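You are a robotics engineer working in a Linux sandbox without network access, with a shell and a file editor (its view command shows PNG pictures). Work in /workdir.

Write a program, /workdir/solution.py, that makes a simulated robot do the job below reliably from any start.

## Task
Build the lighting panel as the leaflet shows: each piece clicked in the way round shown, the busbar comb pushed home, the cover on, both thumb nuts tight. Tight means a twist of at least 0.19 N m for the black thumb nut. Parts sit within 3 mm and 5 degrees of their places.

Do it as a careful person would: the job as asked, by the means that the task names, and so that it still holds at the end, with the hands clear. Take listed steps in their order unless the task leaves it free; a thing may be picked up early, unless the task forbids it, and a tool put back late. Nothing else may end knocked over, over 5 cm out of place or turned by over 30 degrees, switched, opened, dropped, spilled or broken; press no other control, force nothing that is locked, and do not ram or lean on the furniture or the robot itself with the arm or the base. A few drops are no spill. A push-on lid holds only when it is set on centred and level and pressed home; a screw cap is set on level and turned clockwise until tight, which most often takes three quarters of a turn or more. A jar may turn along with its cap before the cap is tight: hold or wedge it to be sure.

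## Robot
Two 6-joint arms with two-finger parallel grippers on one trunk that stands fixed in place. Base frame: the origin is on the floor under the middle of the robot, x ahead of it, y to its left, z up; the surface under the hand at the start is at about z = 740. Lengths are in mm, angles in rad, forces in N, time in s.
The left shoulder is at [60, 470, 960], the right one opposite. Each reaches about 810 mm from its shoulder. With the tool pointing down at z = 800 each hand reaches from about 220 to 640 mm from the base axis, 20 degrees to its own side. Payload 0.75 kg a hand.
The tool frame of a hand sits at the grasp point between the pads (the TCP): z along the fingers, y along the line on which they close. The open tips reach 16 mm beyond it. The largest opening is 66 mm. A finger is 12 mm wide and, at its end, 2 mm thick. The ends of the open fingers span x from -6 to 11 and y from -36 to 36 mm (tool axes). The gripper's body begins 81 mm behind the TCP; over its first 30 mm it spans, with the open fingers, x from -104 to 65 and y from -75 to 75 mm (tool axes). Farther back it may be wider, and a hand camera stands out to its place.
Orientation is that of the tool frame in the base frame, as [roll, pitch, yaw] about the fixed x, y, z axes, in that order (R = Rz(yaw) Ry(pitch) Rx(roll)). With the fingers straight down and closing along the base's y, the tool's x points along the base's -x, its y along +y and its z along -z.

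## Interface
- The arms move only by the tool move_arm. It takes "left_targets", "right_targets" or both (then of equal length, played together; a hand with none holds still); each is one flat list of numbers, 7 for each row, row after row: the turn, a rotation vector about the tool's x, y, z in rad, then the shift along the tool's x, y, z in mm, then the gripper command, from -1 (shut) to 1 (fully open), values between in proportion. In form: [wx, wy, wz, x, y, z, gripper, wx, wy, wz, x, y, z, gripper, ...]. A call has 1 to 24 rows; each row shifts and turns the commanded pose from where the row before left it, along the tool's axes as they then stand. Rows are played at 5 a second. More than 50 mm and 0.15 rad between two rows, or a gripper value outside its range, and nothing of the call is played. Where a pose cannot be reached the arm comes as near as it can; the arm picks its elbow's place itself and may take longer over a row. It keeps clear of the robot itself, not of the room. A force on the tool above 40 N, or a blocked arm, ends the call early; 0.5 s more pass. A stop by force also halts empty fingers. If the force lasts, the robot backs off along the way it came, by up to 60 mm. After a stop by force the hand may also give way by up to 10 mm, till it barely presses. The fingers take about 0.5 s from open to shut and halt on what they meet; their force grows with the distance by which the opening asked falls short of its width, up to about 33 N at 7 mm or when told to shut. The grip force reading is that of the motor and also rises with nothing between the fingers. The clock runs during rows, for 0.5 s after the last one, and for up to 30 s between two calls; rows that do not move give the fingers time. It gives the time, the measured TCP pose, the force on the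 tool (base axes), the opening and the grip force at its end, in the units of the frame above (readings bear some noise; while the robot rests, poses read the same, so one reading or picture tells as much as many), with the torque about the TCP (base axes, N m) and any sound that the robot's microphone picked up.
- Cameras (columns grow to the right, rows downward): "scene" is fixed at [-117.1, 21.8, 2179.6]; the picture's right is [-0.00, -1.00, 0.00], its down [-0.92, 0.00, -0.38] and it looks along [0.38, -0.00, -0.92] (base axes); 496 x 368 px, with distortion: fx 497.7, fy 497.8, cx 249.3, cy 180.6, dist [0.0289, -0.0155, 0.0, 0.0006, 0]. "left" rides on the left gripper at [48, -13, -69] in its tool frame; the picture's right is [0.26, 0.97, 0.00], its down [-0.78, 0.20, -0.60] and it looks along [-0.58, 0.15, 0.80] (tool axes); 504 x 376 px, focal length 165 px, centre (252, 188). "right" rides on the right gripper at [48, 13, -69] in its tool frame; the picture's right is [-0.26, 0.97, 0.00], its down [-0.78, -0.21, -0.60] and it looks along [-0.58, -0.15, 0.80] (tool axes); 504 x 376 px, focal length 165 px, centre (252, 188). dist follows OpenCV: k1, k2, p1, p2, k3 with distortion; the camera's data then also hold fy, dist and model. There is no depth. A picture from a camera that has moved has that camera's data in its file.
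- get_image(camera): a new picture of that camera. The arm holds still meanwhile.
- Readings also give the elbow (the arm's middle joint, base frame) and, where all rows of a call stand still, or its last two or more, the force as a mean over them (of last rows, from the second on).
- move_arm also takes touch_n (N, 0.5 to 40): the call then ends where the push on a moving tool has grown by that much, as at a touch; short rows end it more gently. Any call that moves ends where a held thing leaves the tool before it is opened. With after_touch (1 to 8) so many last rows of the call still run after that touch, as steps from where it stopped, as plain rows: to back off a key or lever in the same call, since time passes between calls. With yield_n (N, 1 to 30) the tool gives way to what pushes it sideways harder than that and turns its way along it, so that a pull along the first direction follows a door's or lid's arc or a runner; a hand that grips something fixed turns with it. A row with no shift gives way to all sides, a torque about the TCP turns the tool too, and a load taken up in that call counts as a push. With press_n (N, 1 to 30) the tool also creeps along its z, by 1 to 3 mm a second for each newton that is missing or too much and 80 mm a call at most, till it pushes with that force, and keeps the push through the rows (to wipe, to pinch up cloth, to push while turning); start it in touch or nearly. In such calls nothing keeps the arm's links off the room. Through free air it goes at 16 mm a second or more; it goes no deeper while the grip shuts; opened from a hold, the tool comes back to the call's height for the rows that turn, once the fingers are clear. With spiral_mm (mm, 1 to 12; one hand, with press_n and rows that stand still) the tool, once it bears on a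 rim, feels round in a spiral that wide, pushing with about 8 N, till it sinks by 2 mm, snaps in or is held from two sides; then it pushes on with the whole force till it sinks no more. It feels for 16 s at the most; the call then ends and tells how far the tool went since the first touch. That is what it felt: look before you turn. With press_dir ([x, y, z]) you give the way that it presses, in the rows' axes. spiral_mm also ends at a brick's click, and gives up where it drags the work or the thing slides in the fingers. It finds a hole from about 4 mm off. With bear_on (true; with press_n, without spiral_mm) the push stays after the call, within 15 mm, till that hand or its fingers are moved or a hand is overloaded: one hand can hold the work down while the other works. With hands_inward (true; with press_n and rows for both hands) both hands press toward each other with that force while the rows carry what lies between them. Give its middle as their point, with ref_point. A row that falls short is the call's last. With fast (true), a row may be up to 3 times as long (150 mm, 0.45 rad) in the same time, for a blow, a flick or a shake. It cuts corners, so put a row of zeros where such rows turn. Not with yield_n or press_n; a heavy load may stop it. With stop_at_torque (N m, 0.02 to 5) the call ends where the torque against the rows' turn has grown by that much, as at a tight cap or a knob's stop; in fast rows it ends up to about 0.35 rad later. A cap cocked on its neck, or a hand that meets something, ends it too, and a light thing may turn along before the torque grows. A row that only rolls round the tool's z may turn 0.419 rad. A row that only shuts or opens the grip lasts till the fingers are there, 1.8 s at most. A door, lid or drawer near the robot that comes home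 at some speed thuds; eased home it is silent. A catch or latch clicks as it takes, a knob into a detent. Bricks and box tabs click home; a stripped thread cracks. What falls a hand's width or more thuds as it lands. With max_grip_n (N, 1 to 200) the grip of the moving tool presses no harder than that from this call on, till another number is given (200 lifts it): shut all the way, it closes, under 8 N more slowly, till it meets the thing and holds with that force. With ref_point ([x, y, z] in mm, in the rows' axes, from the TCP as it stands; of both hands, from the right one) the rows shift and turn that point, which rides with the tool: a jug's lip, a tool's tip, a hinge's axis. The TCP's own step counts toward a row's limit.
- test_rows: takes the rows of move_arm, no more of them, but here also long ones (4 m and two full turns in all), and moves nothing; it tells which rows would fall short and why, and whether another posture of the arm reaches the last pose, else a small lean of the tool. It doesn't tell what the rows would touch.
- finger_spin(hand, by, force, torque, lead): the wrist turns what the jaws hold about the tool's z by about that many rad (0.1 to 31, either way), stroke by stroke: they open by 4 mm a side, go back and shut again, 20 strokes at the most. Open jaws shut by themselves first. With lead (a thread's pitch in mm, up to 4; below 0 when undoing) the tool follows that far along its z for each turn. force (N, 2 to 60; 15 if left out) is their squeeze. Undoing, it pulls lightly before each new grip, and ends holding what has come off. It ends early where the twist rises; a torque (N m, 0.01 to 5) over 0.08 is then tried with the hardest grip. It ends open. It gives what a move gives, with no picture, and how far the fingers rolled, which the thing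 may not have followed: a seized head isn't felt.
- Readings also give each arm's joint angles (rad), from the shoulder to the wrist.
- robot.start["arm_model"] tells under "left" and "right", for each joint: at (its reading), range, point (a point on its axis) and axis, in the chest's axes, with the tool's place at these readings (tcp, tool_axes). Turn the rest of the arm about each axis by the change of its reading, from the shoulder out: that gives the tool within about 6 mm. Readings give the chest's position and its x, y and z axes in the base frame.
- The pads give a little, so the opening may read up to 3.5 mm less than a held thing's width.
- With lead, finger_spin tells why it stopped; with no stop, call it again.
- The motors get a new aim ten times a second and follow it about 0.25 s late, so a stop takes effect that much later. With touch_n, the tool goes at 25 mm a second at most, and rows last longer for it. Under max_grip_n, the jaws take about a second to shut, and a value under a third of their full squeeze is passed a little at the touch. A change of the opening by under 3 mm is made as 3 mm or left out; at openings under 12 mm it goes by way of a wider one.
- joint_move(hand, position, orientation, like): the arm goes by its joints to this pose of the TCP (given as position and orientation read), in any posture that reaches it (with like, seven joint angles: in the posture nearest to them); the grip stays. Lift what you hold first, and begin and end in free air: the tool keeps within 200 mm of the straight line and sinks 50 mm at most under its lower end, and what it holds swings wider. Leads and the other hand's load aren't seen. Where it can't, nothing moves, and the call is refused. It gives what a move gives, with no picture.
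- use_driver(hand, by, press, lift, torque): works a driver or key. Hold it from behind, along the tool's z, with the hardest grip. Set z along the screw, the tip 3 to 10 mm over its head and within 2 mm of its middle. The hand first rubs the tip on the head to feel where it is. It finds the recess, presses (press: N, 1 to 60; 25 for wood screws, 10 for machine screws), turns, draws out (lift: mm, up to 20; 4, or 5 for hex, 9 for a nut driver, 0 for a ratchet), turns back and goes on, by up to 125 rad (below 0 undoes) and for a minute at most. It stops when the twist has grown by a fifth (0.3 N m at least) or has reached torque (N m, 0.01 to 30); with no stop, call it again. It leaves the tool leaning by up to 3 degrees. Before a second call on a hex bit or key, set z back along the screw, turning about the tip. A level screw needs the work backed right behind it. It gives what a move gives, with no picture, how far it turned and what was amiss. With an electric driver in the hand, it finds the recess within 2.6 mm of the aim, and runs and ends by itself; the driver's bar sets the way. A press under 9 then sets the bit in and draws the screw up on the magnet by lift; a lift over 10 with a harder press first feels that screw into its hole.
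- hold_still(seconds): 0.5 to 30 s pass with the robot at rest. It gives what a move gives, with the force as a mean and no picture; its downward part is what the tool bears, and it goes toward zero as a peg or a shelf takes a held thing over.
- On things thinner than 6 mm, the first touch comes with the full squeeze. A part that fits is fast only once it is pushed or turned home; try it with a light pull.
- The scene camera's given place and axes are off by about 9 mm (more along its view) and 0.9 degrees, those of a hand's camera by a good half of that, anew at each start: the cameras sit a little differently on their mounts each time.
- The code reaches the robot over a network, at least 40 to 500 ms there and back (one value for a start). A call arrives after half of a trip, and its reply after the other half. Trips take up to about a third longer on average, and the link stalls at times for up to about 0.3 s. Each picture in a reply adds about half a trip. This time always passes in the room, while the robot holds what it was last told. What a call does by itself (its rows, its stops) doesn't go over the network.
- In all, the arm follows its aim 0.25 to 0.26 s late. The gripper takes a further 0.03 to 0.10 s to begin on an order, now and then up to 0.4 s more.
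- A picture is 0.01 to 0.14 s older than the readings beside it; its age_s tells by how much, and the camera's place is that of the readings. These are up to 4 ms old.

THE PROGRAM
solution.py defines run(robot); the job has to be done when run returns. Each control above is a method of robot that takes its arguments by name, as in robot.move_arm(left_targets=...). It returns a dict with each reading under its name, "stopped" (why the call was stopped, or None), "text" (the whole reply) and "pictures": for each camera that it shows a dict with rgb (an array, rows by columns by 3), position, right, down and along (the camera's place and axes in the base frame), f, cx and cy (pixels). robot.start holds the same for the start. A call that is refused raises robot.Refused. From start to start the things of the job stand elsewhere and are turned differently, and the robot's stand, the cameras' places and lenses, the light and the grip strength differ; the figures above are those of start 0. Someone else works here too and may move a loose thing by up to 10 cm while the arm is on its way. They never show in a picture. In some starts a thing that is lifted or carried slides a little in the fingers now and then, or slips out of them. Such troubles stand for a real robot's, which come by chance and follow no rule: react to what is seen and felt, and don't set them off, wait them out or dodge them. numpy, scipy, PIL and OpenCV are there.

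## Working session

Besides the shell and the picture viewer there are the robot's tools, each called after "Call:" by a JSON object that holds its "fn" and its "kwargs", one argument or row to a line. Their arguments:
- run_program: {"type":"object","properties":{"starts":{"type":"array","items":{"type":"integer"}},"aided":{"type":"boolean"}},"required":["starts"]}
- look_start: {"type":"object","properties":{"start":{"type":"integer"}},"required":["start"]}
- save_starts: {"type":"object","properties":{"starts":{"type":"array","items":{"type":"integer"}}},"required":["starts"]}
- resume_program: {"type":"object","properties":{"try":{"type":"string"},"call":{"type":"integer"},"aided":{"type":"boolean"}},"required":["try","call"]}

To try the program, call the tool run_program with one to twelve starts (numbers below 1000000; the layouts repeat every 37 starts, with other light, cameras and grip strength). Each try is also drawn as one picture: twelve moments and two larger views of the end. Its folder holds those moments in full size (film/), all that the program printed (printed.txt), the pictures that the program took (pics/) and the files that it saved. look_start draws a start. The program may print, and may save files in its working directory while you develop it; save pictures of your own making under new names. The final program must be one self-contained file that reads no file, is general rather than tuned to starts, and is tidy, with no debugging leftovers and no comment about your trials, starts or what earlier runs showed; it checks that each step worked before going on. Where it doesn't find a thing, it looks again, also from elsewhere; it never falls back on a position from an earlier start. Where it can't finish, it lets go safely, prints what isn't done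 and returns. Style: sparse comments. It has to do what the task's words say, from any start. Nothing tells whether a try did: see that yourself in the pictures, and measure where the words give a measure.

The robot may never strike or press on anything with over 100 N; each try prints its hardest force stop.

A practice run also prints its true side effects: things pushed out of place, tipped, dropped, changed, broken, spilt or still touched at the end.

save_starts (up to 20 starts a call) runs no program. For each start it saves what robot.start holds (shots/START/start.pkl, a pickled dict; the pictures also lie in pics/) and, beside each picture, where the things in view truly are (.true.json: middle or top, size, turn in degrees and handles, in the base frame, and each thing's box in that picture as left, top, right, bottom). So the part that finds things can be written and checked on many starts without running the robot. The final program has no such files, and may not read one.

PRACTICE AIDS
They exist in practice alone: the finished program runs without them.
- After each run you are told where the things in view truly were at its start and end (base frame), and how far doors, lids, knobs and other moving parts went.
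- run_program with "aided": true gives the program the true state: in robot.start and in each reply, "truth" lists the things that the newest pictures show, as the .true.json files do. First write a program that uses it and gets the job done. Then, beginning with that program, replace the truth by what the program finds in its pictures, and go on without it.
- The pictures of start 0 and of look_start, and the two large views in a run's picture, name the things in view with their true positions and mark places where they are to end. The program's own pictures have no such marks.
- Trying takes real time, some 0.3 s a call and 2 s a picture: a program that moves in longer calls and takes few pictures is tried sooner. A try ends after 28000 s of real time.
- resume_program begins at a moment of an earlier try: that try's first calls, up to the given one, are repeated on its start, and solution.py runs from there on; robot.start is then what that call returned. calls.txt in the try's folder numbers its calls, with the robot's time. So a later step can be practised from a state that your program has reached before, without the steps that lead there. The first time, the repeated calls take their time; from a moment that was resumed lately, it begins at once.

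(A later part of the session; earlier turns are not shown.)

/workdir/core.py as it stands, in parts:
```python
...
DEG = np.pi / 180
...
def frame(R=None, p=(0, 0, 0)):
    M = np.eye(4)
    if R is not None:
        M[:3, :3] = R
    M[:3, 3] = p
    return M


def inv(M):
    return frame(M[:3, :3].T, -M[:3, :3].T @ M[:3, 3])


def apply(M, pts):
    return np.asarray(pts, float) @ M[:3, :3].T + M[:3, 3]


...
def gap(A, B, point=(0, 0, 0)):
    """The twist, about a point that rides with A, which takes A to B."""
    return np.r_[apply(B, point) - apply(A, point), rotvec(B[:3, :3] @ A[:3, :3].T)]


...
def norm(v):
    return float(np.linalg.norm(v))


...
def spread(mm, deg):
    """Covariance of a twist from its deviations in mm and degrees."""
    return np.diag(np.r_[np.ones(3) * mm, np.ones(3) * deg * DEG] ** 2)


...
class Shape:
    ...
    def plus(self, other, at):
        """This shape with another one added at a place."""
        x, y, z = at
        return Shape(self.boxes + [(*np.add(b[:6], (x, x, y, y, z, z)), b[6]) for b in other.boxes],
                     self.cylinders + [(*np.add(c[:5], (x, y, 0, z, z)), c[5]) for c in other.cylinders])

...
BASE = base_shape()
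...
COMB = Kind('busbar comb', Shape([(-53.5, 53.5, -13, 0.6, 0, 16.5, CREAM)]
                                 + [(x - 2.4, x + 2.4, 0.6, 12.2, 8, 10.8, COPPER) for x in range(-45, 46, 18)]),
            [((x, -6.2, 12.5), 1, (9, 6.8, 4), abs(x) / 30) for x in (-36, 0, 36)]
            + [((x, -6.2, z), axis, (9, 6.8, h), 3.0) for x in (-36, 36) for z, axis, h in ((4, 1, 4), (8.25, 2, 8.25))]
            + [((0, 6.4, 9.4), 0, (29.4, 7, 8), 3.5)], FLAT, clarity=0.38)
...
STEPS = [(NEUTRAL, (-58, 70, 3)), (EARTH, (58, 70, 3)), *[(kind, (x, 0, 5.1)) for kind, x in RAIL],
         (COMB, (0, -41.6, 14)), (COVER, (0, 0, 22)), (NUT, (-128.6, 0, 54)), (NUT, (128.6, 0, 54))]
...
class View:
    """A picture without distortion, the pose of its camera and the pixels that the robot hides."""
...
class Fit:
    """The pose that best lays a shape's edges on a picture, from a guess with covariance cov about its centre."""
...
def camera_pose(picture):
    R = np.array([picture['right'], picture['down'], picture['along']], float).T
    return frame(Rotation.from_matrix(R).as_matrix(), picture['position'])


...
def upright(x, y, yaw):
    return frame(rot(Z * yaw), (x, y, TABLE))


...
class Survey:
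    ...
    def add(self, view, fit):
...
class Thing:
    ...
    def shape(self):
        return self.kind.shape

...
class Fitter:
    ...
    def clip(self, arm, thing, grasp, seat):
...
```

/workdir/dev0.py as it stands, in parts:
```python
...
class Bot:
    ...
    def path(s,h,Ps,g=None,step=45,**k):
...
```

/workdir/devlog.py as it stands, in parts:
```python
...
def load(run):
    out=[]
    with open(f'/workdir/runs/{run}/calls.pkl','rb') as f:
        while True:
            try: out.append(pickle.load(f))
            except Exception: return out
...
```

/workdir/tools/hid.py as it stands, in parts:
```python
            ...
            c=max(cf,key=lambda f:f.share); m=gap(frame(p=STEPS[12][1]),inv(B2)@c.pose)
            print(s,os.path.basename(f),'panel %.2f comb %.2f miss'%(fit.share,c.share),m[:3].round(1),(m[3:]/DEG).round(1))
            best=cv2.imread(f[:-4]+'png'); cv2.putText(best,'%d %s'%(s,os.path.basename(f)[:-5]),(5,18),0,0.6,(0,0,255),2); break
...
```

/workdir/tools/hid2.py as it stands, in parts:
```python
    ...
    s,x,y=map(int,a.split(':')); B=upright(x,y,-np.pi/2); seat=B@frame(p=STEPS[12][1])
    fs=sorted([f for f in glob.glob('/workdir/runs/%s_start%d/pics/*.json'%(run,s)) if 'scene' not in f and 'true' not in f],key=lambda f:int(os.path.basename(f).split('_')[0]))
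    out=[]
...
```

View /workdir/v/a.png

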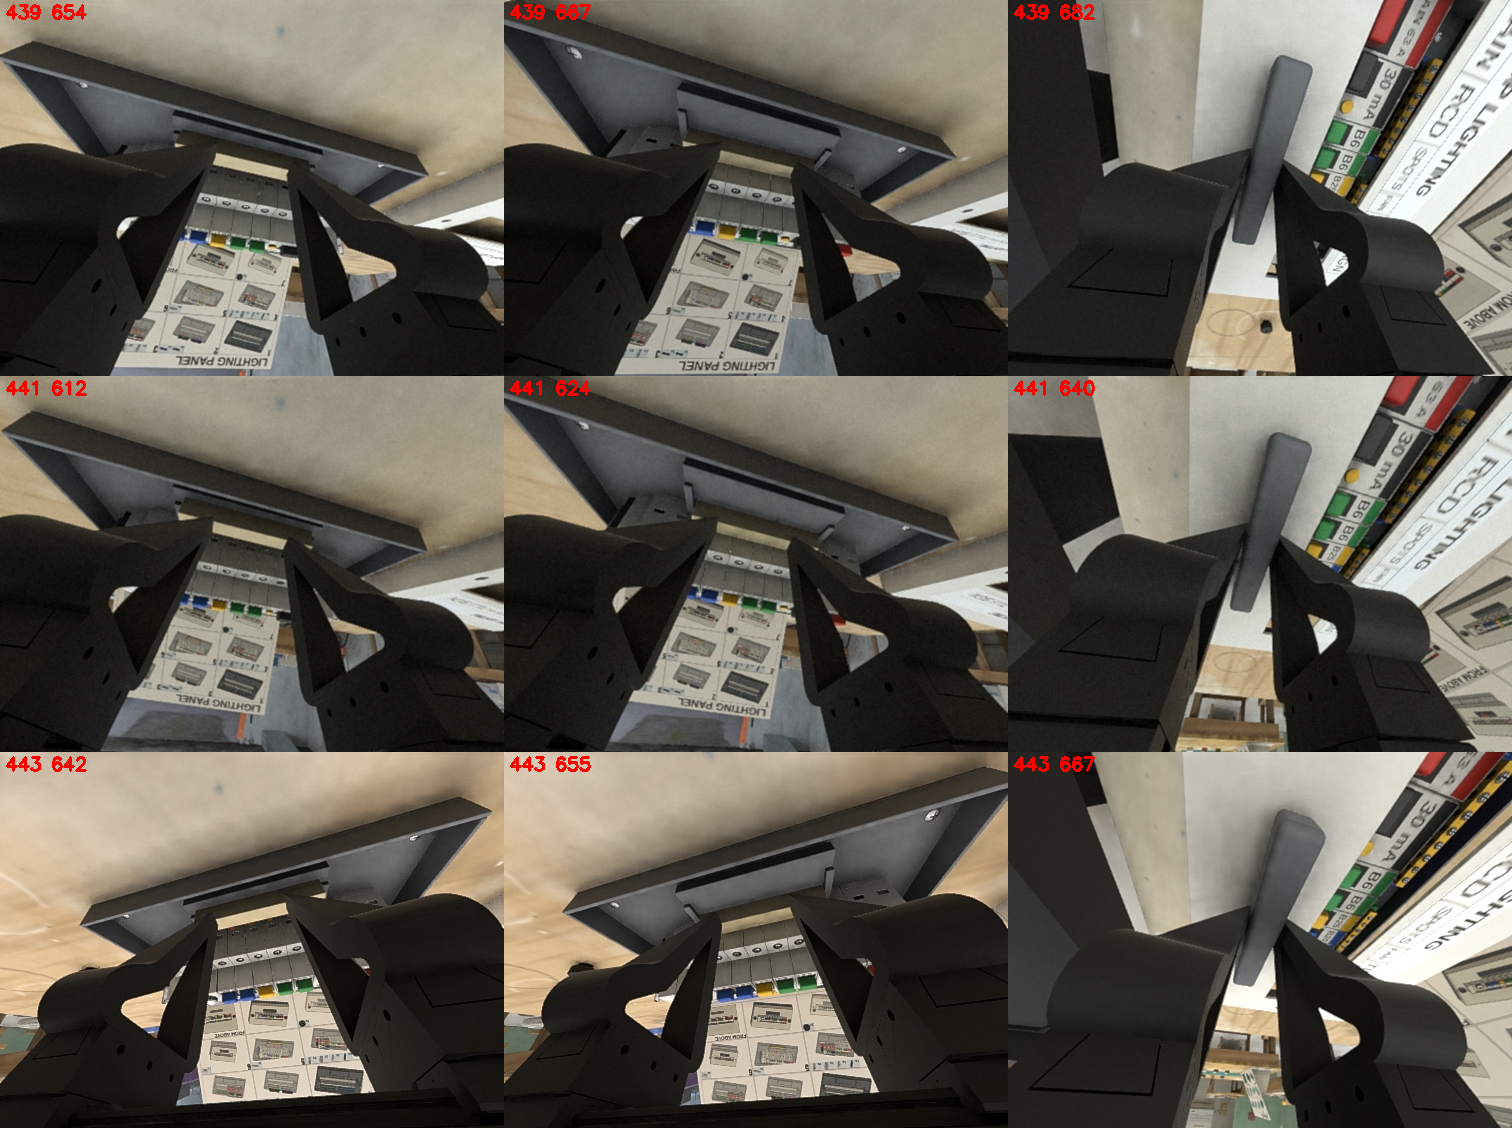

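Call:
{"fn": "run_program", "kwargs": {
  "starts": [446,447,448,449,450,451,452,453]
}}

```text
start 446: the program ran to its end; ended at 2664 s after 1364 calls; force stops 0; side effects: none; picture: runs/071_start446/film.png
truly, at the start (base frame, mm): busbar comb middle [279.0, 20.0, 748.0], turned 77.0 degrees; white panel cover middle [391.0, 489.0, 766.0], turned -89.0 degrees; blue neutral bar middle [724.0, 515.0, 748.0], turned 78.0 degrees; green earth bar middle [601.0, 327.0, 748.0], turned 102.0 degrees; red main switch middle [576.0, -67.0, 758.0], turned -77.0 degrees; black earth leakage trip middle [330.0, -104.0, 778.0], turned -93.0 degrees; green breaker middle [317.0, -206.0, 778.0], turned -104.0 degrees; green breaker middle [456.0, -101.0, 778.0], turned -93.0 degrees; yellow breaker middle [382.0, -293.0, 778.0], turned -81.0 degrees; blue breaker middle [414.0, -54.0, 778.0], turned -96.0 degrees; blue breaker middle [441.0, -224.0, 778.0], turned -95.0 degrees; grey time switch middle [585.0, 58.0, 758.0], turned -154.0 degrees; white blanking piece middle [608.0, -368.0, 749.0], turned 170.0 degrees; black end stop middle [556.0, -270.0, 745.0], turned -34.0 degrees; black thumb nut middle [677.0, -219.0, 748.0], turned 21.0 degrees; black thumb nut middle [283.0, -349.0, 748.0], turned 66.0 degrees
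truly, at the end (base frame, mm): white panel cover middle [425.0, 125.0, 790.0], turned -90.0 degrees; red main switch middle [425.0, 215.0, 784.0], turned -90.0 degrees; black earth leakage trip middle [425.0, 179.0, 784.0], turned -90.0 degrees; green breaker middle [425.0, 134.0, 784.0], turned -90.0 degrees; green breaker middle [425.0, 152.0, 784.0], turned -91.0 degrees; yellow breaker middle [425.0, 116.0, 784.0], turned -90.0 degrees; blue breaker middle [425.0, 98.0, 784.0], turned -90.0 degrees; blue breaker middle [425.0, 80.0, 784.0], turned -90.0 degrees; grey time switch middle [425.0, 53.0, 782.0], turned -90.0 degrees; white blanking piece middle [425.0, 26.0, 779.0], turned -90.0 degrees; black thumb nut middle [425.0, -4.0, 802.0], turned -143.0 degrees; black thumb nut middle [425.0, 254.0, 802.0], turned -114.0 degrees
Setback: the blue neutral bar is not as it was.
Setback: the black end stop is not as it was.
The panel is built.

start 447: the program ran to its end; ended at 2594 s after 1460 calls; force stops 0; side effects: none; picture: runs/071_start447/film.png
truly, at the start (base frame, mm): busbar comb middle [261.0, 43.0, 748.0], turned 89.0 degrees; white panel cover middle [411.0, 541.0, 766.0], turned 6.0 degrees; blue neutral bar middle [320.0, 327.0, 748.0], turned -60.0 degrees; green earth bar middle [707.0, 422.0, 748.0], turned -88.0 degrees; red main switch middle [572.0, -200.0, 758.0], turned 112.0 degrees; black earth leakage trip middle [520.0, -373.0, 758.0], turned 28.0 degrees; green breaker middle [435.0, -131.0, 778.0], turned -88.0 degrees; green breaker middle [420.0, -77.0, 778.0], turned -106.0 degrees; yellow breaker middle [338.0, -249.0, 778.0], turned -77.0 degrees; blue breaker middle [320.0, -150.0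, 778.0], turned -100.0 degrees; blue breaker middle [422.0, -181.0, 778.0], turned -73.0 degrees; grey time switch middle [603.0, -18.0, 758.0], turned 1.0 degrees; white blanking piece middle [707.0, -284.0, 749.0], turned -36.0 degrees; black end stop middle [323.0, -71.0, 745.0], turned 26.0 degrees; black thumb nut middle [533.0, -102.0, 748.0], turned 122.0 degrees; black thumb nut middle [437.0, -253.0, 748.0], turned 153.0 degrees
truly, at the end (base frame, mm): white panel cover middle [425.0, 126.0, 790.0], turned -90.0 degrees; red main switch middle [425.0, 215.0, 784.0], turned -90.0 degrees; black earth leakage trip middle [425.0, 179.0, 784.0], turned -90.0 degrees; green breaker middle [425.0, 134.0, 784.0], turned -90.0 degrees; green breaker middle [425.0, 152.0, 784.0], turned -90.0 degrees; yellow breaker middle [425.0, 116.0, 784.0], turned -90.0 degrees; blue breaker middle [425.0, 98.0, 784.0], turned -90.0 degrees; blue breaker middle [425.0, 80.0, 784.0], turned -90.0 degrees; grey time switch middle [425.0, 53.0, 782.0], turned -90.0 degrees; white blanking piece middle [425.0, 26.0, 779.0], turned -90.0 degrees; black thumb nut middle [425.0, -4.0, 802.0], turned 104.0 degrees; black thumb nut middle [425.0, 254.0, 802.0], turned 65.0 degrees
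Setback: the black earth leakage trip is not held as was thought.
Setback: the black earth leakage trip is not held as was thought.
Setback: the black earth leakage trip is not held as was thought.
Setback: the grey time switch is not held as was thought.
The panel is built.

start 448: the program ran to its end; ended at 2209 s after 1263 calls; force stops 0; side effects: none; picture: runs/071_start448/film.png
truly, at the start (base frame, mm): busbar comb middle [289.0, -66.0, 748.0], turned 130.0 degrees; white panel cover middle [385.0, 343.0, 766.0], turned -176.0 degrees; blue neutral bar middle [734.0, 329.0, 748.0], turned 138.0 degrees; green earth bar middle [620.0, 272.0, 748.0], turned 177.0 degrees; red main switch middle [467.0, -375.0, 758.0], turned -137.0 degrees; black earth leakage trip middle [330.0, -439.0, 758.0], turned 30.0 degrees; green breaker middle [303.0, -247.0, 778.0], turned -87.0 degrees; green breaker middle [432.0, -154.0, 778.0], turned -77.0 degrees; yellow breaker middle [325.0, -305.0, 778.0], turned -84.0 degrees; blue breaker middle [282.0, -160.0, 778.0], turned -68.0 degrees; blue breaker middle [434.0, -230.0, 778.0], turned -98.0 degrees; grey time switch middle [580.0, -116.0, 758.0], turned 157.0 degrees; white blanking piece middle [540.0, -251.0, 749.0], turned -163.0 degrees; black end stop middle [577.0, -451.0, 745.0], turned -59.0 degrees; black thumb nut middle [609.0, -214.0, 748.0], turned 26.0 degrees; black thumb nut middle [674.0, -282.0, 748.0], turned -174.0 degrees
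truly, at the end (base frame, mm): white panel cover middle [425.0, 75.0, 790.0], turned -90.0 degrees; red main switch middle [425.0, 165.0, 784.0], turned -90.0 degrees; black earth leakage trip middle [425.0, 129.0, 784.0], turned -90.0 degrees; green breaker middle [425.0, 84.0, 784.0], turned -90.0 degrees; green breaker middle [425.0, 102.0, 784.0], turned -90.0 degrees; yellow breaker middle [425.0, 66.0, 784.0], turned -90.0 degrees; blue breaker middle [425.0, 48.0, 784.0], turned -90.0 degrees; blue breaker middle [425.0, 30.0, 784.0], turned -90.0 degrees; grey time switch middle [425.0, 3.0, 782.0], turned -90.0 degrees; white blanking piece middle [425.0, -24.0, 779.0], turned -90.0 degrees; black thumb nut middle [425.0, 204.0, 802.0], turned 46.0 degrees; black thumb nut middle [425.0, -54.0, 802.0], turned -69.0 degrees
Setback: the red main switch slipped.
Setback: the blue breaker slipped.
The panel is built.

start 449: the program ran to its end; ended at 2520 s after 1434 calls; force stops 0; side effects: none; picture: runs/071_start449/film.png
truly, at the start (base frame, mm): busbar comb middle [286.0, 46.0, 748.0], turned 94.0 degrees; white panel cover middle [409.0, 384.0, 766.0], turned 74.0 degrees; blue neutral bar middle [636.0, 127.0, 748.0], turned -173.0 degrees; green earth bar middle [628.0, 359.0, 748.0], turned 23.0 degrees; red main switch middle [363.0, -398.0, 758.0], turned -105.0 degrees; black earth leakage trip middle [338.0, -97.0, 758.0], turned -31.0 degrees; green breaker middle [504.0, -318.0, 778.0], turned -53.0 degrees; green breaker middle [486.0, -171.0, 778.0], turned -75.0 degrees; yellow breaker middle [340.0, -259.0, 778.0], turned -76.0 degrees; blue breaker middle [356.0, -199.0, 778.0], turned -88.0 degrees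; blue breaker middle [536.0, -254.0, 778.0], turned -101.0 degrees; grey time switch middle [606.0, -166.0, 758.0], turned -61.0 degrees; white blanking piece middle [339.0, 35.0, 749.0], turned 84.0 degrees; black end stop middle [584.0, -450.0, 745.0], turned -54.0 degrees; black thumb nut middle [632.0, -279.0, 748.0], turned 162.0 degrees; black thumb nut middle [686.0, -257.0, 748.0], turned -164.0 degrees
truly, at the end (base frame, mm): white panel cover middle [474.0, 76.0, 790.0], turned -90.0 degrees; red main switch middle [475.0, 165.0, 784.0], turned -90.0 degrees; black earth leakage trip middle [475.0, 129.0, 784.0], turned -90.0 degrees; green breaker middle [475.0, 102.0, 784.0], turned -90.0 degrees; green breaker middle [475.0, 84.0, 784.0], turned -90.0 degrees; yellow breaker middle [475.0, 66.0, 784.0], turned -90.0 degrees; blue breaker middle [475.0, 30.0, 784.0], turned -90.0 degrees; blue breaker middle [475.0, 48.0, 784.0], turned -90.0 degrees; grey time switch middle [475.0, 3.0, 782.0], turned -90.0 degrees; white blanking piece middle [475.0, -24.0, 779.0], turned -90.0 degrees; black thumb nut middle [475.0, 204.0, 802.0], turned -92.0 degrees; black thumb nut middle [475.0, -54.0, 802.0], turned -108.0 degrees
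Setback: the green earth bar slipped.
Setback: the black earth leakage trip is not held as was thought.
Setback: the white panel cover is not held as was thought.
The panel is built.

start 450: the program ran to its end; ended at 2320 s after 1356 calls; force stops 0; side effects: none; picture: runs/071_start450/film.png
truly, at the start (base frame, mm): busbar comb middle [580.0, 85.0, 748.0], turned 110.0 degrees; white panel cover middle [411.0, 467.0, 766.0], turned 83.0 degrees; blue neutral bar middle [583.0, 395.0, 748.0], turned -31.0 degrees; green earth bar middle [690.0, 445.0, 748.0], turned -154.0 degrees; red main switch middle [479.0, -265.0, 778.0], turned -79.0 degrees; black earth leakage trip middle [455.0, -366.0, 758.0], turned -81.0 degrees; green breaker middle [340.0, -194.0, 778.0], turned -85.0 degrees; green breaker middle [450.0, -114.0, 778.0], turned -85.0 degrees; yellow breaker middle [312.0, -254.0, 778.0], turned -93.0 degrees; blue breaker middle [351.0, -103.0, 778.0], turned -97.0 degrees; blue breaker middle [463.0, -200.0, 778.0], turned -106.0 degrees; grey time switch middle [572.0, -99.0, 758.0], turned -53.0 degrees; white blanking piece middle [265.0, -333.0, 749.0], turned 67.0 degrees; black end stop middle [663.0, -304.0, 745.0], turned 84.0 degrees; black thumb nut middle [369.0, -325.0, 748.0], turned -138.0 degrees; black thumb nut middle [695.0, -171.0, 748.0], turned -137.0 degrees
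truly, at the end (base frame, mm): white panel cover middle [424.0, 126.0, 790.0], turned -90.0 degrees; red main switch middle [425.0, 215.0, 784.0], turned -90.0 degrees; black earth leakage trip middle [425.0, 179.0, 784.0], turned -90.0 degrees; green breaker middle [425.0, 152.0, 784.0], turned -90.0 degrees; green breaker middle [425.0, 134.0, 784.0], turned -90.0 degrees; yellow breaker middle [425.0, 116.0, 784.0], turned -90.0 degrees; blue breaker middle [425.0, 98.0, 784.0], turned -90.0 degrees; blue breaker middle [425.0, 80.0, 784.0], turned -90.0 degrees; grey time switch middle [425.0, 53.0, 782.0], turned -90.0 degrees; white blanking piece middle [425.0, 26.0, 779.0], turned -90.0 degrees; black thumb nut middle [425.0, 254.0, 802.0], turned 14.0 degrees; black thumb nut middle [425.0, -4.0, 802.0], turned 17.0 degrees
Setback: the red main switch slipped.
Setback: the grey time switch is not as it was.
The panel is built.

start 451: the program ran to its end; ended at 2115 s after 1186 calls; force stops 0; side effects: none; picture: runs/071_start451/film.png
truly, at the start (base frame, mm): busbar comb middle [274.0, 94.0, 748.0], turned -100.0 degrees; white panel cover middle [381.0, 429.0, 766.0], turned -101.0 degrees; blue neutral bar middle [612.0, 94.0, 748.0], turned 84.0 degrees; green earth bar middle [583.0, 235.0, 748.0], turned -26.0 degrees; red main switch middle [701.0, -463.0, 758.0], turned -39.0 degrees; black earth leakage trip middle [669.0, -269.0, 758.0], turned -132.0 degrees; green breaker middle [315.0, -307.0, 778.0], turned -85.0 degrees; green breaker middle [544.0, -197.0, 778.0], turned -70.0 degrees; yellow breaker middle [400.0, -380.0, 778.0], turned -79.0 degrees; blue breaker middle [301.0, -260.0, 778.0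], turned -100.0 degrees; blue breaker middle [484.0, -283.0, 778.0], turned -117.0 degrees; grey time switch middle [334.0, -178.0, 758.0], turned -12.0 degrees; white blanking piece middle [498.0, -374.0, 749.0], turned 8.0 degrees; black end stop middle [583.0, -59.0, 745.0], turned -146.0 degrees; black thumb nut middle [603.0, -430.0, 748.0], turned -83.0 degrees; black thumb nut middle [287.0, -416.0, 748.0], turned 49.0 degrees
truly, at the end (base frame, mm): white panel cover middle [424.0, 26.0, 790.0], turned -90.0 degrees; red main switch middle [425.0, 115.0, 784.0], turned -90.0 degrees; black earth leakage trip middle [425.0, 79.0, 784.0], turned -90.0 degrees; green breaker middle [425.0, 34.0, 784.0], turned -90.0 degrees; green breaker middle [425.0, 52.0, 784.0], turned -90.0 degrees; yellow breaker middle [425.0, 16.0, 784.0], turned -90.0 degrees; blue breaker middle [425.0, -20.0, 784.0], turned -90.0 degrees; blue breaker middle [425.0, -2.0, 784.0], turned -90.0 degrees; grey time switch middle [425.0, -47.0, 782.0], turned -90.0 degrees; white blanking piece middle [425.0, -74.0, 779.0], turned -90.0 degrees; black thumb nut middle [425.0, 154.0, 802.0], turned -70.0 degrees; black thumb nut middle [425.0, -104.0, 802.0], turned 135.0 degrees
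The panel is built.

start 452: the program ran to its end; ended at 2392 s after 1338 calls; force stops 0; side effects: none; picture: runs/071_start452/film.png
truly, at the start (base frame, mm): busbar comb middle [339.0, 221.0, 748.0], turned 64.0 degrees; white panel cover middle [432.0, 444.0, 766.0], turned 92.0 degrees; blue neutral bar middle [596.0, 541.0, 748.0], turned 68.0 degrees; green earth bar middle [650.0, 384.0, 748.0], turned -121.0 degrees; red main switch middle [500.0, -371.0, 758.0], turned -66.0 degrees; black earth leakage trip middle [343.0, -98.0, 758.0], turned 106.0 degrees; green breaker middle [483.0, -181.0, 778.0], turned -71.0 degrees; green breaker middle [476.0, -127.0, 778.0], turned -78.0 degrees; yellow breaker middle [353.0, -270.0, 778.0], turned -120.0 degrees; blue breaker middle [383.0, -208.0, 778.0], turned -91.0 degrees; blue breaker middle [521.0, -244.0, 778.0], turned -106.0 degrees; grey time switch middle [627.0, -79.0, 758.0], turned -62.0 degrees; white blanking piece middle [298.0, 98.0, 749.0], turned -179.0 degrees; black end stop middle [668.0, -253.0, 745.0], turned -34.0 degrees; black thumb nut middle [623.0, -319.0, 748.0], turned -9.0 degrees; black thumb nut middle [622.0, -381.0, 748.0], turned 113.0 degrees
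truly, at the end (base frame, mm): white panel cover middle [475.0, 75.0, 790.0], turned -90.0 degrees; red main switch middle [475.0, 165.0, 784.0], turned -90.0 degrees; black earth leakage trip middle [475.0, 129.0, 784.0], turned -90.0 degrees; green breaker middle [475.0, 84.0, 784.0], turned -90.0 degrees; green breaker middle [475.0, 102.0, 784.0], turned -90.0 degrees; yellow breaker middle [475.0, 66.0, 784.0], turned -90.0 degrees; blue breaker middle [475.0, 30.0, 784.0], turned -90.0 degrees; blue breaker middle [475.0, 48.0, 784.0], turned -90.0 degrees; grey time switch middle [475.0, 3.0, 782.0], turned -90.0 degrees; white blanking piece middle [475.0, -24.0, 779.0], turned -90.0 degrees; black thumb nut middle [475.0, -54.0, 802.0], turned 38.0 degrees; black thumb nut middle [475.0, 204.0, 802.0], turned -2.0 degrees
The panel is built.

start 453: the program ran to its end; ended at 2319 s after 1216 calls; force stops 0; side effects: none; picture: runs/071_start453/film.png
truly, at the start (base frame, mm): busbar comb middle [278.0, 27.0, 748.0], turned 72.0 degrees; white panel cover middle [376.0, 348.0, 766.0], turned -84.0 degrees; blue neutral bar middle [610.0, 270.0, 748.0], turned 64.0 degrees; green earth bar middle [628.0, 385.0, 748.0], turned -59.0 degrees; red main switch middle [674.0, -343.0, 758.0], turned -116.0 degrees; black earth leakage trip middle [371.0, -452.0, 758.0], turned 110.0 degrees; green breaker middle [344.0, -312.0, 778.0], turned -97.0 degrees; green breaker middle [441.0, -222.0, 778.0], turned -55.0 degrees; yellow breaker middle [437.0, -365.0, 778.0], turned -97.0 degrees; blue breaker middle [326.0, -255.0, 778.0], turned -77.0 degrees; blue breaker middle [546.0, -325.0, 778.0], turned -71.0 degrees;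 grey time switch middle [586.0, 60.0, 758.0], turned 166.0 degrees; white blanking piece middle [495.0, -492.0, 749.0], turned -80.0 degrees; black end stop middle [594.0, -117.0, 745.0], turned 129.0 degrees; black thumb nut middle [530.0, -250.0, 748.0], turned -68.0 degrees; black thumb nut middle [585.0, -212.0, 748.0], turned 33.0 degrees
truly, at the end (base frame, mm): white panel cover middle [424.0, 25.0, 790.0], turned -90.0 degrees; red main switch middle [425.0, 115.0, 784.0], turned -90.0 degrees; black earth leakage trip middle [425.0, 79.0, 784.0], turned -90.0 degrees; green breaker middle [425.0, 34.0, 784.0], turned -90.0 degrees; green breaker middle [425.0, 52.0, 784.0], turned -90.0 degrees; yellow breaker middle [425.0, 16.0, 784.0], turned -90.0 degrees; blue breaker middle [425.0, -20.0, 784.0], turned -90.0 degrees; blue breaker middle [425.0, -2.0, 784.0], turned -90.0 degrees; grey time switch middle [425.0, -47.0, 782.0], turned -90.0 degrees; white blanking piece middle [425.0, -74.0, 779.0], turned -90.0 degrees; black thumb nut middle [425.0, 154.0, 802.0], turned -81.0 degrees; black thumb nut middle [425.0, -104.0, 802.0], turned -91.0 degrees
The panel is built.
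```

```bash
cd /workdir && export OMP_NUM_THREADS=1 OPENBLAS_NUM_THREADS=1 && cat > tools/hid3.py <<'EOF'
"""hid3.py RUN start:x:y ... -> the last picture looking at the comb from the front, with a measure of its place"""
import sys,glob,json,os; sys.path.insert(0,'/workdir')
from core import *
cv2.setNumThreads(1)
run=sys.argv[1]; tiles=[]
panel=functools.reduce(lambda s,st:s.plus(st[0].shape,st[1]),STEPS[:12],BASE)
for a in sys.argv[2:]:
    s,x,y=map(int,a.split(':')); B=upright(x,y,-np.pi/2); seat=B@frame(p=STEPS[12][1])
    fs=sorted([f for f in glob.glob('/workdir/runs/%s_start%d/pics/*.json'%(run,s)) if 'scene' not in f and 'true' not in f],key=lambda f:int(os.path.basename(f).split('_')[0]))
    pick=None
    for f in fs[len(fs)//2:]:
        p=json.load(open(f)); c=apply(seat,COMB.shape.centre); pos=np.array(p['position'])
        if np.linalg.norm(c-pos)<150 and apply(inv(B),pos)[1]<-90 and abs(apply(inv(B),pos)[0]-apply(inv(B),c)[0])<35 and pos[2]<830: pick=f
    p=json.load(open(pick)); p['rgb']=cv2.imread(pick[:-4]+'png')[...,::-1]; v=View(p,camera_pose(p))
    fit=Fit(v,panel,B,spread(9,3.5),[(COMB.shape,seat)]); B2=fit.pose
    cf=[Fit(v,COMB.shape,B2@frame(p=np.add(STEPS[12][1],(0,dy,0))),spread((2.5,2.5,0.5),1.5),[(panel,B2)]) for dy in(0,-5,-10,-19)]
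    c=max(cf,key=lambda f:f.share); m=gap(frame(p=STEPS[12][1]),inv(B2)@c.pose)
    print(s,os.path.basename(pick),'panel %.2f comb %.2f miss'%(fit.share,c.share),m[:3].round(1),(m[3:]/DEG).round(1))
    im=cv2.imread(pick[:-4]+'png'); cv2.putText(im,'%d %s'%(s,os.path.basename(pick)[:-5]),(5,18),0,0.6,(0,0,255),2); tiles.append(im)
while len(tiles)%3: tiles.append(np.zeros((376,504,3),np.uint8))
cv2.imwrite('/workdir/v/a.png',np.vstack([np.hstack(tiles[i:i+3]) for i in range(0,len(tiles),3)]))
EOF
python tools/hid3.py 071 446:425:125 447:425:125 448:425:75 449:475:75 450:425:125 451:425:25 452:475:75 453:425:25; grep -n "def " solution.py | sed -n '1,400p' | grep -i -E "screw|nut|tight|spin|twist"; ls runs/071_start446 runs/071_start446/film
```

```text
62:def twisted(M, t, about):
469:    def match(self, twist, scale):
476:    def settle(self, twist, prior, bias, scales):
1837:    def tight(self, cost, M, pts):
2450:    def nut(self, arm, thing, grasp, seat):
2480:    def tighten(self, arm, foot):
2508:    def stroke(self, arm, end, twists, slow):
runs/071_start446:
calls.txt
film
film.png
pics
printed.txt
solution.py

runs/071_start446/film:
00_0s.png
01_56s.png
02_128s.png
03_255s.png
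04_404s.png
05_640s.png
06_923s.png
07_1138s.png
08_1405s.png
09_1820s.png
10_2238s.png
11_2664s.pngTraceback (most recent call last):
  File "/workdir/tools/hid3.py", line 14, in <module>
    p=json.load(open(pick)); p['rgb']=cv2.imread(pick[:-4]+'png')[...,::-1]; v=View(p,camera_pose(p))
                ~~~~^^^^^^
TypeError: expected str, bytes or os.PathLike object, not NoneType
```

View /workdir/v/a.png

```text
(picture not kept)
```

```bash
cd /workdir && export OMP_NUM_THREADS=1 OPENBLAS_NUM_THREADS=1 && for f in runs/070_start439/pics/654_left.json runs/070_start439/pics/667_left.json runs/070_start439/pics/682_left.json runs/070_start443/pics/655_right.json; do python -c "
import json,sys,numpy as np; p=json.load(open('$f')); print(np.round(p['position']),np.round(p['along'],2))"; done; sed -n 2448,2615p solution.py
```

```text
[211.  61. 854.] [ 0.79  0.18 -0.59]
[230.  58. 859.] [ 0.78  0.18 -0.6 ]
[307. 104. 925.] [ 0.12 -0.45 -0.89]
[228. -10. 857.] [ 0.79 -0.18 -0.59]
        self.mount(cover)

    def nut(self, arm, thing, grasp, seat):
        if arm.load:
            seating = Seating(self.hands, arm, seat)
            seating.arrive([(0, 0, 36), (0, 0, 26)])
            self.thread(arm, seating)
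            self.tighten(arm, seating.seat[:3, 3])
        else:
            self.hands.grasp(arm, thing, grasp, frame(seat[:3, :3], thing.pose[:3, 3]))
            self.tighten(arm, np.r_[thing.pose[:2, 3], seat[2, 3]])
        miss = self.placed(thing, arm)
        if norm(miss[:2]) > 3 or miss[2] > 2.8:
            raise Trouble('the nut has not run down its stud')
        self.mount(thing)

    def thread(self, arm, seating):
        """Sets the nut down and wriggles it until it drops over the stud."""
        for _ in seating.pecks(14.5, (0.8, 0.8), 24):
            for by in (0.4, -0.8, 0.4):
                if seating.miss[2] > 12:
                    arm.roll(by)
            if seating.miss[2] < 12 and norm(seating.miss[:2]) < 3.5:
                seating.sink(seating.miss[:2])
                if seating.miss[2] < 0.5:
                    arm.line(seating.tool((*seating.miss[:2], 36)))
                    arm.hold = arm.taken = arm.hold @ frame(rot(X * np.pi), Z * 23.4)
                    raise Changed('the nut is upside down')
                if seating.miss[2] < 8.5:
                    return
        seating.give_up((0, 0, 36))

    def tighten(self, arm, foot):
        """Turns the nut in strokes short enough to pass the modules, until two in a row meet a firm twist.
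        Near a stroke's end that may be a finger on a module, so the second one must come early."""
        base, R = self.bench.survey.base, arm.pose[:3, :3]
        middle = frame(R, foot + Z * 8.5 - R[:, 2] * TIP[2])
        panel = [(self.bench.panel, shifted(base, foot - apply(base, STEPS[self.step][1])))]
        centre, twists, sweep = (arm.solve(middle) - arm.offset)[5], [0.06] * 5, SWEEP
        while sweep > 5.5 * TRIM and (sweep_room(middle[None], sweep, panel)[0] < 3.2 or abs(centre) + sweep > 2.93):
            sweep -= TRIM
        firm = tight = misses = turned = 0
        arm.load = None
        arm.relax()
        while not tight and misses < 3 and turned < 48:
            arm.jaws(34, rest=1)
            drag = -arm.roll(centre - sweep - arm.read[5], 0.35)
            sweep = max(sweep - TRIM * (drag > np.median(twists) + 0.17), 4 * TRIM)
            start = middle @ frame(rot(Z * -sweep))
            arm.square(start, TIP)
            arm.settle(start, TIP, 2.5, 3)
            arm.jaws(0, rest=0)
            misses, turned = 0 if 20 < arm.width < 28 else misses + 1, turned + 2 * sweep - 0.14
            before, firm = firm, self.stroke(arm, centre + sweep, twists, firm)
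            early = arm.read[5] < centre + 10 * DEG
            tight, sweep = before and firm and early, max(sweep - TRIM * (firm and not early), 4 * TRIM)
        self.hands.release(arm, 34 - arm.width)
        if not tight:
            raise Trouble('the nut did not get tight')

    def stroke(self, arm, end, twists, slow):
        """Rolls the wrist on to an angle, noting the twists; true if it stopped at one well above the wrist's own friction."""
        while (left := end - arm.read[5]) > 0.06 and 20 < arm.width < 28:
            beyond = np.array(twists) - np.median(twists)
            twists.append(arm.roll(min(left, 0.07 if slow or beyond[-1] > 0.1 else 0.32)))
            if twists[-1] - np.median(twists) > (0.26 if (beyond > 0.1).sum() < 25 else 0.22):
                return True
        return False

    def recover(self):
        """Brings the arms into a known state after a trouble."""
        for arm in self.bench.arms.values():
            if arm.emptied:
                arm.span = -1, 70
                arm.jaws(0, rest=1)
                if arm.width > 3:
                    self.hands.shed(arm)
                else:
                    self.bench.forget(arm.load, True)
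                    arm.load = None
            if not arm.load and arm.grip == -1 and arm.width > 3:
                arm.jaws(arm.width + 10, rest=1)
            if arm.adrift and arm.away:
                with contextlib.suppress(Trouble):
                    arm.push(gap(arm.pose, arm.place(arm.raised(arm.q, 30)))[:3])
                arm.anchor()

    def advance(self):
        """Does the next step."""
        step, failures, changes, drags, finishes = self.step, [], [], 0, 0
        (kind, at), deadline = STEPS[step], self.bench.time + PATIENCE
        fit, finish = {COMB: (self.comb, self.push_home), COVER: (self.cover, self.check_cover),
                       NUT: (self.nut, None)}.get(kind, (self.clip, self.secure))
        acts = {'take': self.hands.take, 'set': self.hands.lay, 'pass': self.hands.receive, 'fit': fit}
        for _ in range(40):
            move = None
            try:
                self.recover()
                plan = self.plan(kind, at, failures + changes[2:])
                patient = finishes < (3 if kind is NUT or not plan.moves else 1)
                in_place = plan.holder is None and patient and self.in_place(plan.thing)
                finishes += in_place
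                if in_place and finish:
                    move = ()
                    return finish(plan.thing)
                if plan.awkward and not in_place and drags < 6 and (drag := plan.dragging(WAYS[drags % 2])):
                    drags += 1
                    self.hands.drag(plan.thing, *drag)
                    continue
                if not plan.moves:
                    if plan.holder is not None:
                        self.put_down(plan.arms[plan.holder])
                    else:
                        self.bench.forget(plan.thing, True)
                    raise Trouble('found no way to bring the %s' % kind.name)
                what, arm, k, pose = plan.moves[-1 if in_place else 0]
                grasp = plan.grasps.pose[k], plan.grasps.width[k], plan.grasps.opening[k]
                move = what, arm, grasp[0]
                acts[what](arm, plan.thing, grasp, pose)
            except Trouble as trouble:
                print('Setback: %s.' % trouble)
                (changes if isinstance(trouble, Changed) else failures).append(move)
                if len(failures) > 6 or failures.count(None) > 2 or self.bench.time > deadline:
                    break
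            if self.step > step:
                return
        raise Trouble('the %s could not be fitted' % kind.name)

    def put_down(self, arm):
        """Leaves what the arm holds on the bench."""
        for rank in (0, 0, 12, 30):
            plan = Plan(self.bench, arm.load, self.grasps(arm.load.kind), self.bench.survey.base)
            plan.stage()
            costs = plan.staged[:, plan.holder, -1] + plan.staged.min((1, 2))
            if np.isfinite(costs).sum() > rank:
                with contextlib.suppress(Trouble):
                    self.hands.lay(arm, arm.load, None, plan.spots[np.argsort(costs)[rank]])
                self.recover()
            if not arm.load:
                return
        self.hands.shed(arm)

    def leave(self):
        """Lets go of everything and takes the hands away."""
        for arm in sorted(self.bench.arms.values(), key=lambda a: not a.load):
            for _ in range(3):
                try:
                    self.recover()
                    if arm.load:
                        self.put_down(arm)
                    self.bench.park(arm)
                    break
                except (Trouble, self.bench.robot.Refused) as trouble:
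                    print('The %s hand was not cleared: %s.' % (arm.hand, trouble))


def run(robot):
    fitter = Fitter(robot)
    try:
        fitter.bench.take_stock()
        while fitter.step < len(STEPS):
            fitter.advance()
            fitter.mend()
        print('All parts are on, but not all are clicked in.' if fitter.unclipped else 'The panel is built.')
    except (Trouble, robot.Refused) as trouble:
        print('Gave up: %s. Not fitted: %s.' % (trouble, ', '.join(kind.name for kind, _ in STEPS[fitter.step:])))
    finally:
        fitter.leave()
```

```bash
cd /workdir && export OMP_NUM_THREADS=1 OPENBLAS_NUM_THREADS=1 && sed -i 's/np.linalg.norm(c-pos)<150 and .* and pos\[2\]<830: pick=f/np.linalg.norm(c-pos)<160 and apply(inv(B),pos)[1]<-120 and p["along"][0]>0.7 and pos[2]<880: pick=f/' tools/hid3.py && python tools/hid3.py 070 438:425:175 439:375:75 440:425:125 441:425:125 442:425:125 443:375:-25 444:475:75 445:425:125 && python tools/hid3.py 071 446:425:125 447:425:125 448:425:75 449:475:75 450:425:125 451:425:25 452:475:75 453:425:25
```

```text
438 630_left.json panel 0.38 comb 0.50 miss [-0.4 -0.5 -0. ] [ 1.   0.  -0.1]
439 667_left.json panel 0.29 comb 0.38 miss [ 0.3 -0.2  0.4] [ 0.   0.3 -0.3]
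440 643_left.json panel 0.31 comb 0.41 miss [ 0.2 -0.1  0.3] [ 0.1  0.4 -0.2]
441 624_left.json panel 0.28 comb 0.43 miss [-0.8  0.   0.4] [ 0.1 -0.1  0.1]
442 724_left.json panel 0.31 comb 0.37 miss [0.1 0.1 0.3] [ 0.1 -0.2  0.1]
443 655_right.json panel 0.30 comb 0.35 miss [ 0.6 -0.2  0.3] [ 0.1 -0.3  0.2]
444 720_left.json panel 0.33 comb 0.40 miss [-0.7  0.   0.3] [-0.2  0.1 -0.2]
445 617_left.json panel 0.32 comb 0.39 miss [ 0.2 -0.1  0.3] [-0.1  0.3 -0.5]
446 712_left.json panel 0.34 comb 0.41 miss [0.1 0.  0.1] [-0.3  0.  -0.1]
447 809_left.json panel 0.31 comb 0.35 miss [-0.2 -0.2  0.4] [ 0.1 -0.3 -0. ]
448 660_left.json panel 0.31 comb 0.43 miss [0.9 0.2 0.1] [0.1 0.  0. ]
449 810_left.json panel 0.23 comb 0.35 miss [ 1.6 -0.7 -0.1] [-0.1 -0.1 -0.1]
450 712_left.json panel 0.32 comb 0.40 miss [-0.7  0.1  0.3] [ 0.1 -0.1  0.2]
451 597_left.json panel 0.33 comb 0.69 miss [0.9 0.2 0. ] [0.2 0.  0. ]
452 669_left.json panel 0.40 comb 0.51 miss [-0.6 -0.4 -0.1] [ 1.   0.1 -0.2]
453 635_left.json panel 0.29 comb 0.46 miss [-0.1  0.2  0. ] [-0.1  0.1 -0. ]
```

View /workdir/v/a.png

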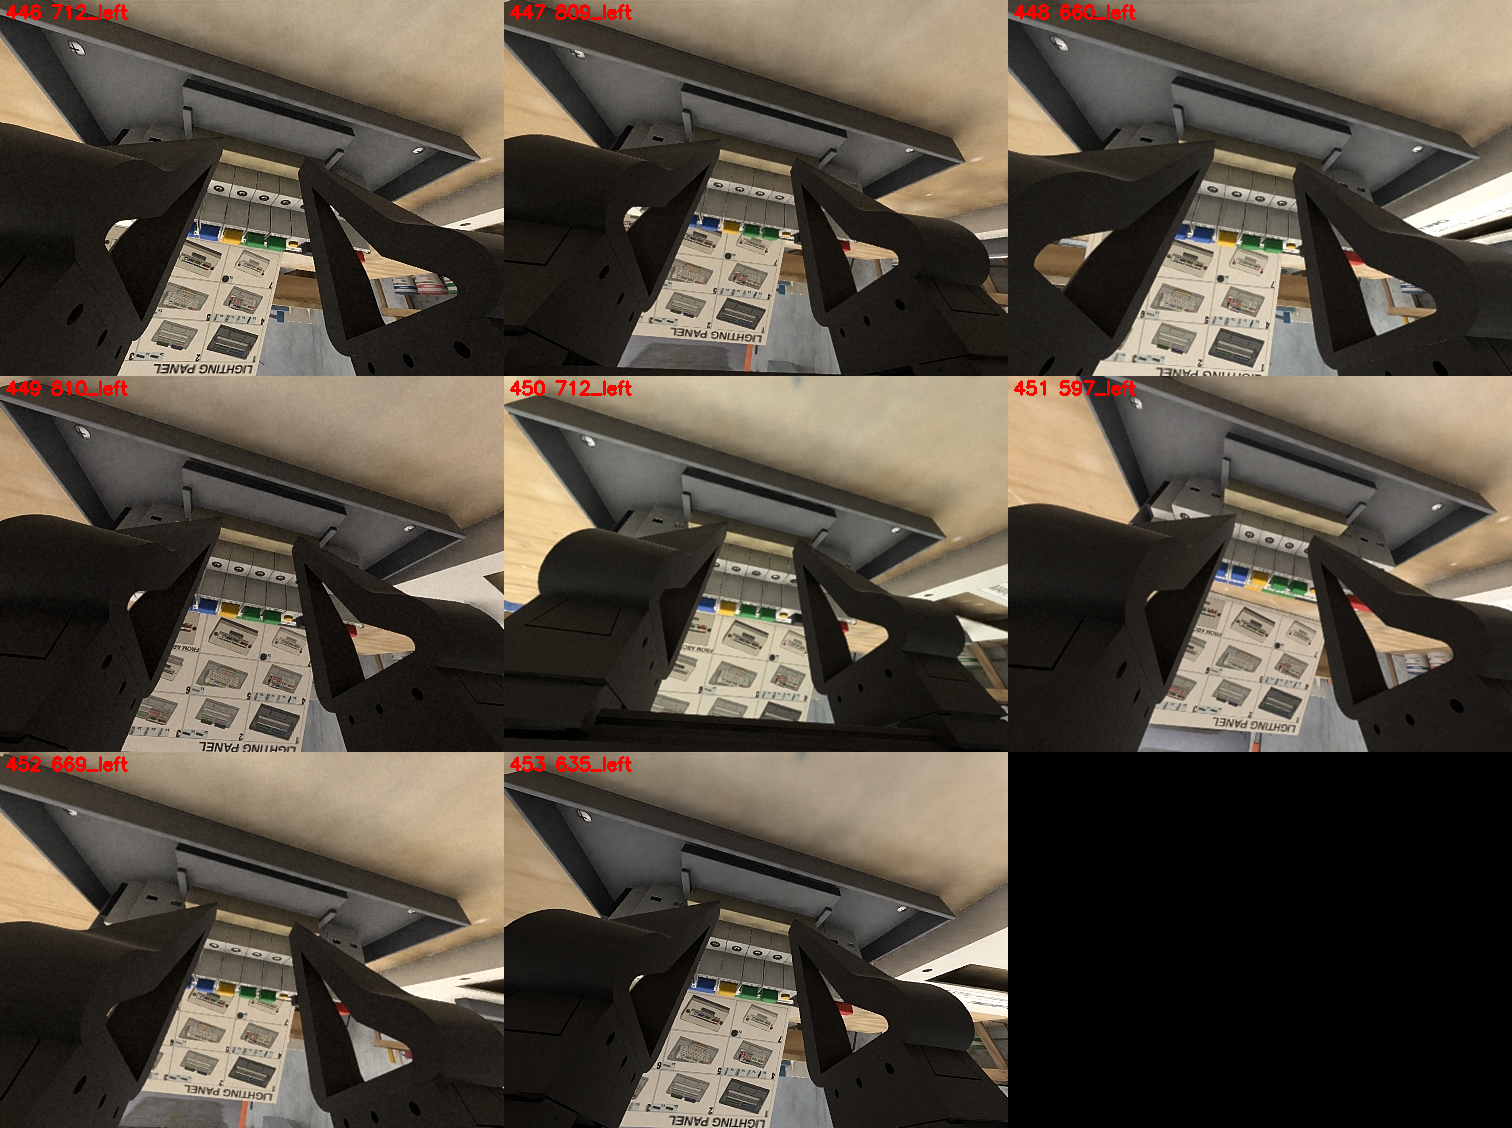

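```bash
cd /workdir && export OMP_NUM_THREADS=1 OPENBLAS_NUM_THREADS=1 && cat > tools/hid4.py <<'EOF'
"""hid4.py IDX RUN:start:x:y:lastpic ... -> a late picture that shows the parts with these step numbers"""
import sys,glob,json,os; sys.path.insert(0,'/workdir')
from core import *
cv2.setNumThreads(1)
idx=[int(i) for i in sys.argv[1].split(',')]; back=int(sys.argv[2]); tiles=[]
for a in sys.argv[3:]:
    run,s,x,y,last=a.split(':'); s,x,y,last=map(int,(s,x,y,last)); B=upright(x,y,-np.pi/2)
    fs=sorted([f for f in glob.glob('/workdir/runs/%s_start%d/pics/*.json'%(run,s)) if 'scene' not in f and 'true' not in f],key=lambda f:int(os.path.basename(f).split('_')[0]))
    best=None
    for f in fs:
        n=int(os.path.basename(f).split('_')[0])
        if not last-back<=n<=last: continue
        p=json.load(open(f)); p['rgb']=np.zeros((376,504,3),np.uint8); P=camera_pose(p); pos=P[:3,3]
        cs=np.array([apply(B@frame(p=STEPS[i][1]),STEPS[i][0].shape.centre) for i in idx])
        L=apply(inv(P),cs); uv=L[:,:2]/L[:,2:]*165+(252,188)
        if (L[:,2]<40).any() or (uv[:,0]<25).any() or (uv[:,0]>480).any() or (uv[:,1]<15).any() or (uv[:,1]>215).any(): continue
        d=pos-cs; el=(d[:,2]/np.linalg.norm(d,axis=1)).min()
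        behind=apply(inv(B),pos)[1]-apply(inv(B),cs)[:,1].mean()
        score=el*2+n/600-np.linalg.norm(d,axis=1).max()/400+(0.3 if behind>-15 else 0)
        if best is None or score>best[0]: best=score,f,uv
    if best is None: tiles.append(np.zeros((282,378,3),np.uint8)); print(s,'none'); continue
    im=cv2.imread(best[1][:-4]+'png'); im=np.clip((im/255.)**0.7*255,0,255).astype(np.uint8)
    c=best[2].mean(0).astype(int); x0=int(np.clip(c[0]-126,0,252)); y0=int(np.clip(c[1]-94,0,188))
    im=cv2.resize(im[y0:y0+188,x0:x0+252],(378,282),interpolation=cv2.INTER_CUBIC)
    cv2.putText(im,'%d %s'%(s,os.path.basename(best[1])[:-5]),(5,18),0,0.6,(0,0,255),2); tiles.append(im)
while len(tiles)%4: tiles.append(np.zeros((282,378,3),np.uint8))
cv2.imwrite('/workdir/v/%s.png'%('a' if len(idx)>1 else 'b'),np.vstack([np.hstack(tiles[i:i+4]) for i in range(0,len(tiles),4)]))
EOF
python -c "
from core import *
for i,(k,a) in enumerate(STEPS): print(i,k.name,a)"
A="070:438:425:175:630 070:439:375:75:667 070:440:425:125:643 070:441:425:125:624 070:442:425:125:724 070:443:375:-25:655 070:444:475:75:720 070:445:425:125:617 071:446:425:125:712 071:447:425:125:809 071:448:425:75:660 071:449:475:75:810 071:450:425:125:712 071:451:425:25:597 071:452:475:75:669 071:453:425:25:635"
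python tools/hid4.py 0,1 420 $A; python tools/hid4.py 11 62 $A
```

```text
0 blue neutral bar (-58, 70, 3)
1 green earth bar (58, 70, 3)
2 red main switch (-90, 0, 5.1)
3 black earth leakage trip (-54, 0, 5.1)
4 green breaker (-27, 0, 5.1)
5 green breaker (-9, 0, 5.1)
6 yellow breaker (9, 0, 5.1)
7 blue breaker (27, 0, 5.1)
8 blue breaker (45, 0, 5.1)
9 grey time switch (72, 0, 5.1)
10 white blanking piece (99, 0, 5.1)
11 black end stop (113, 0, 5.1)
12 busbar comb (0, -41.6, 14)
13 white panel cover (0, 0, 22)
14 black thumb nut (-128.6, 0, 54)
15 black thumb nut (128.6, 0, 54)
```

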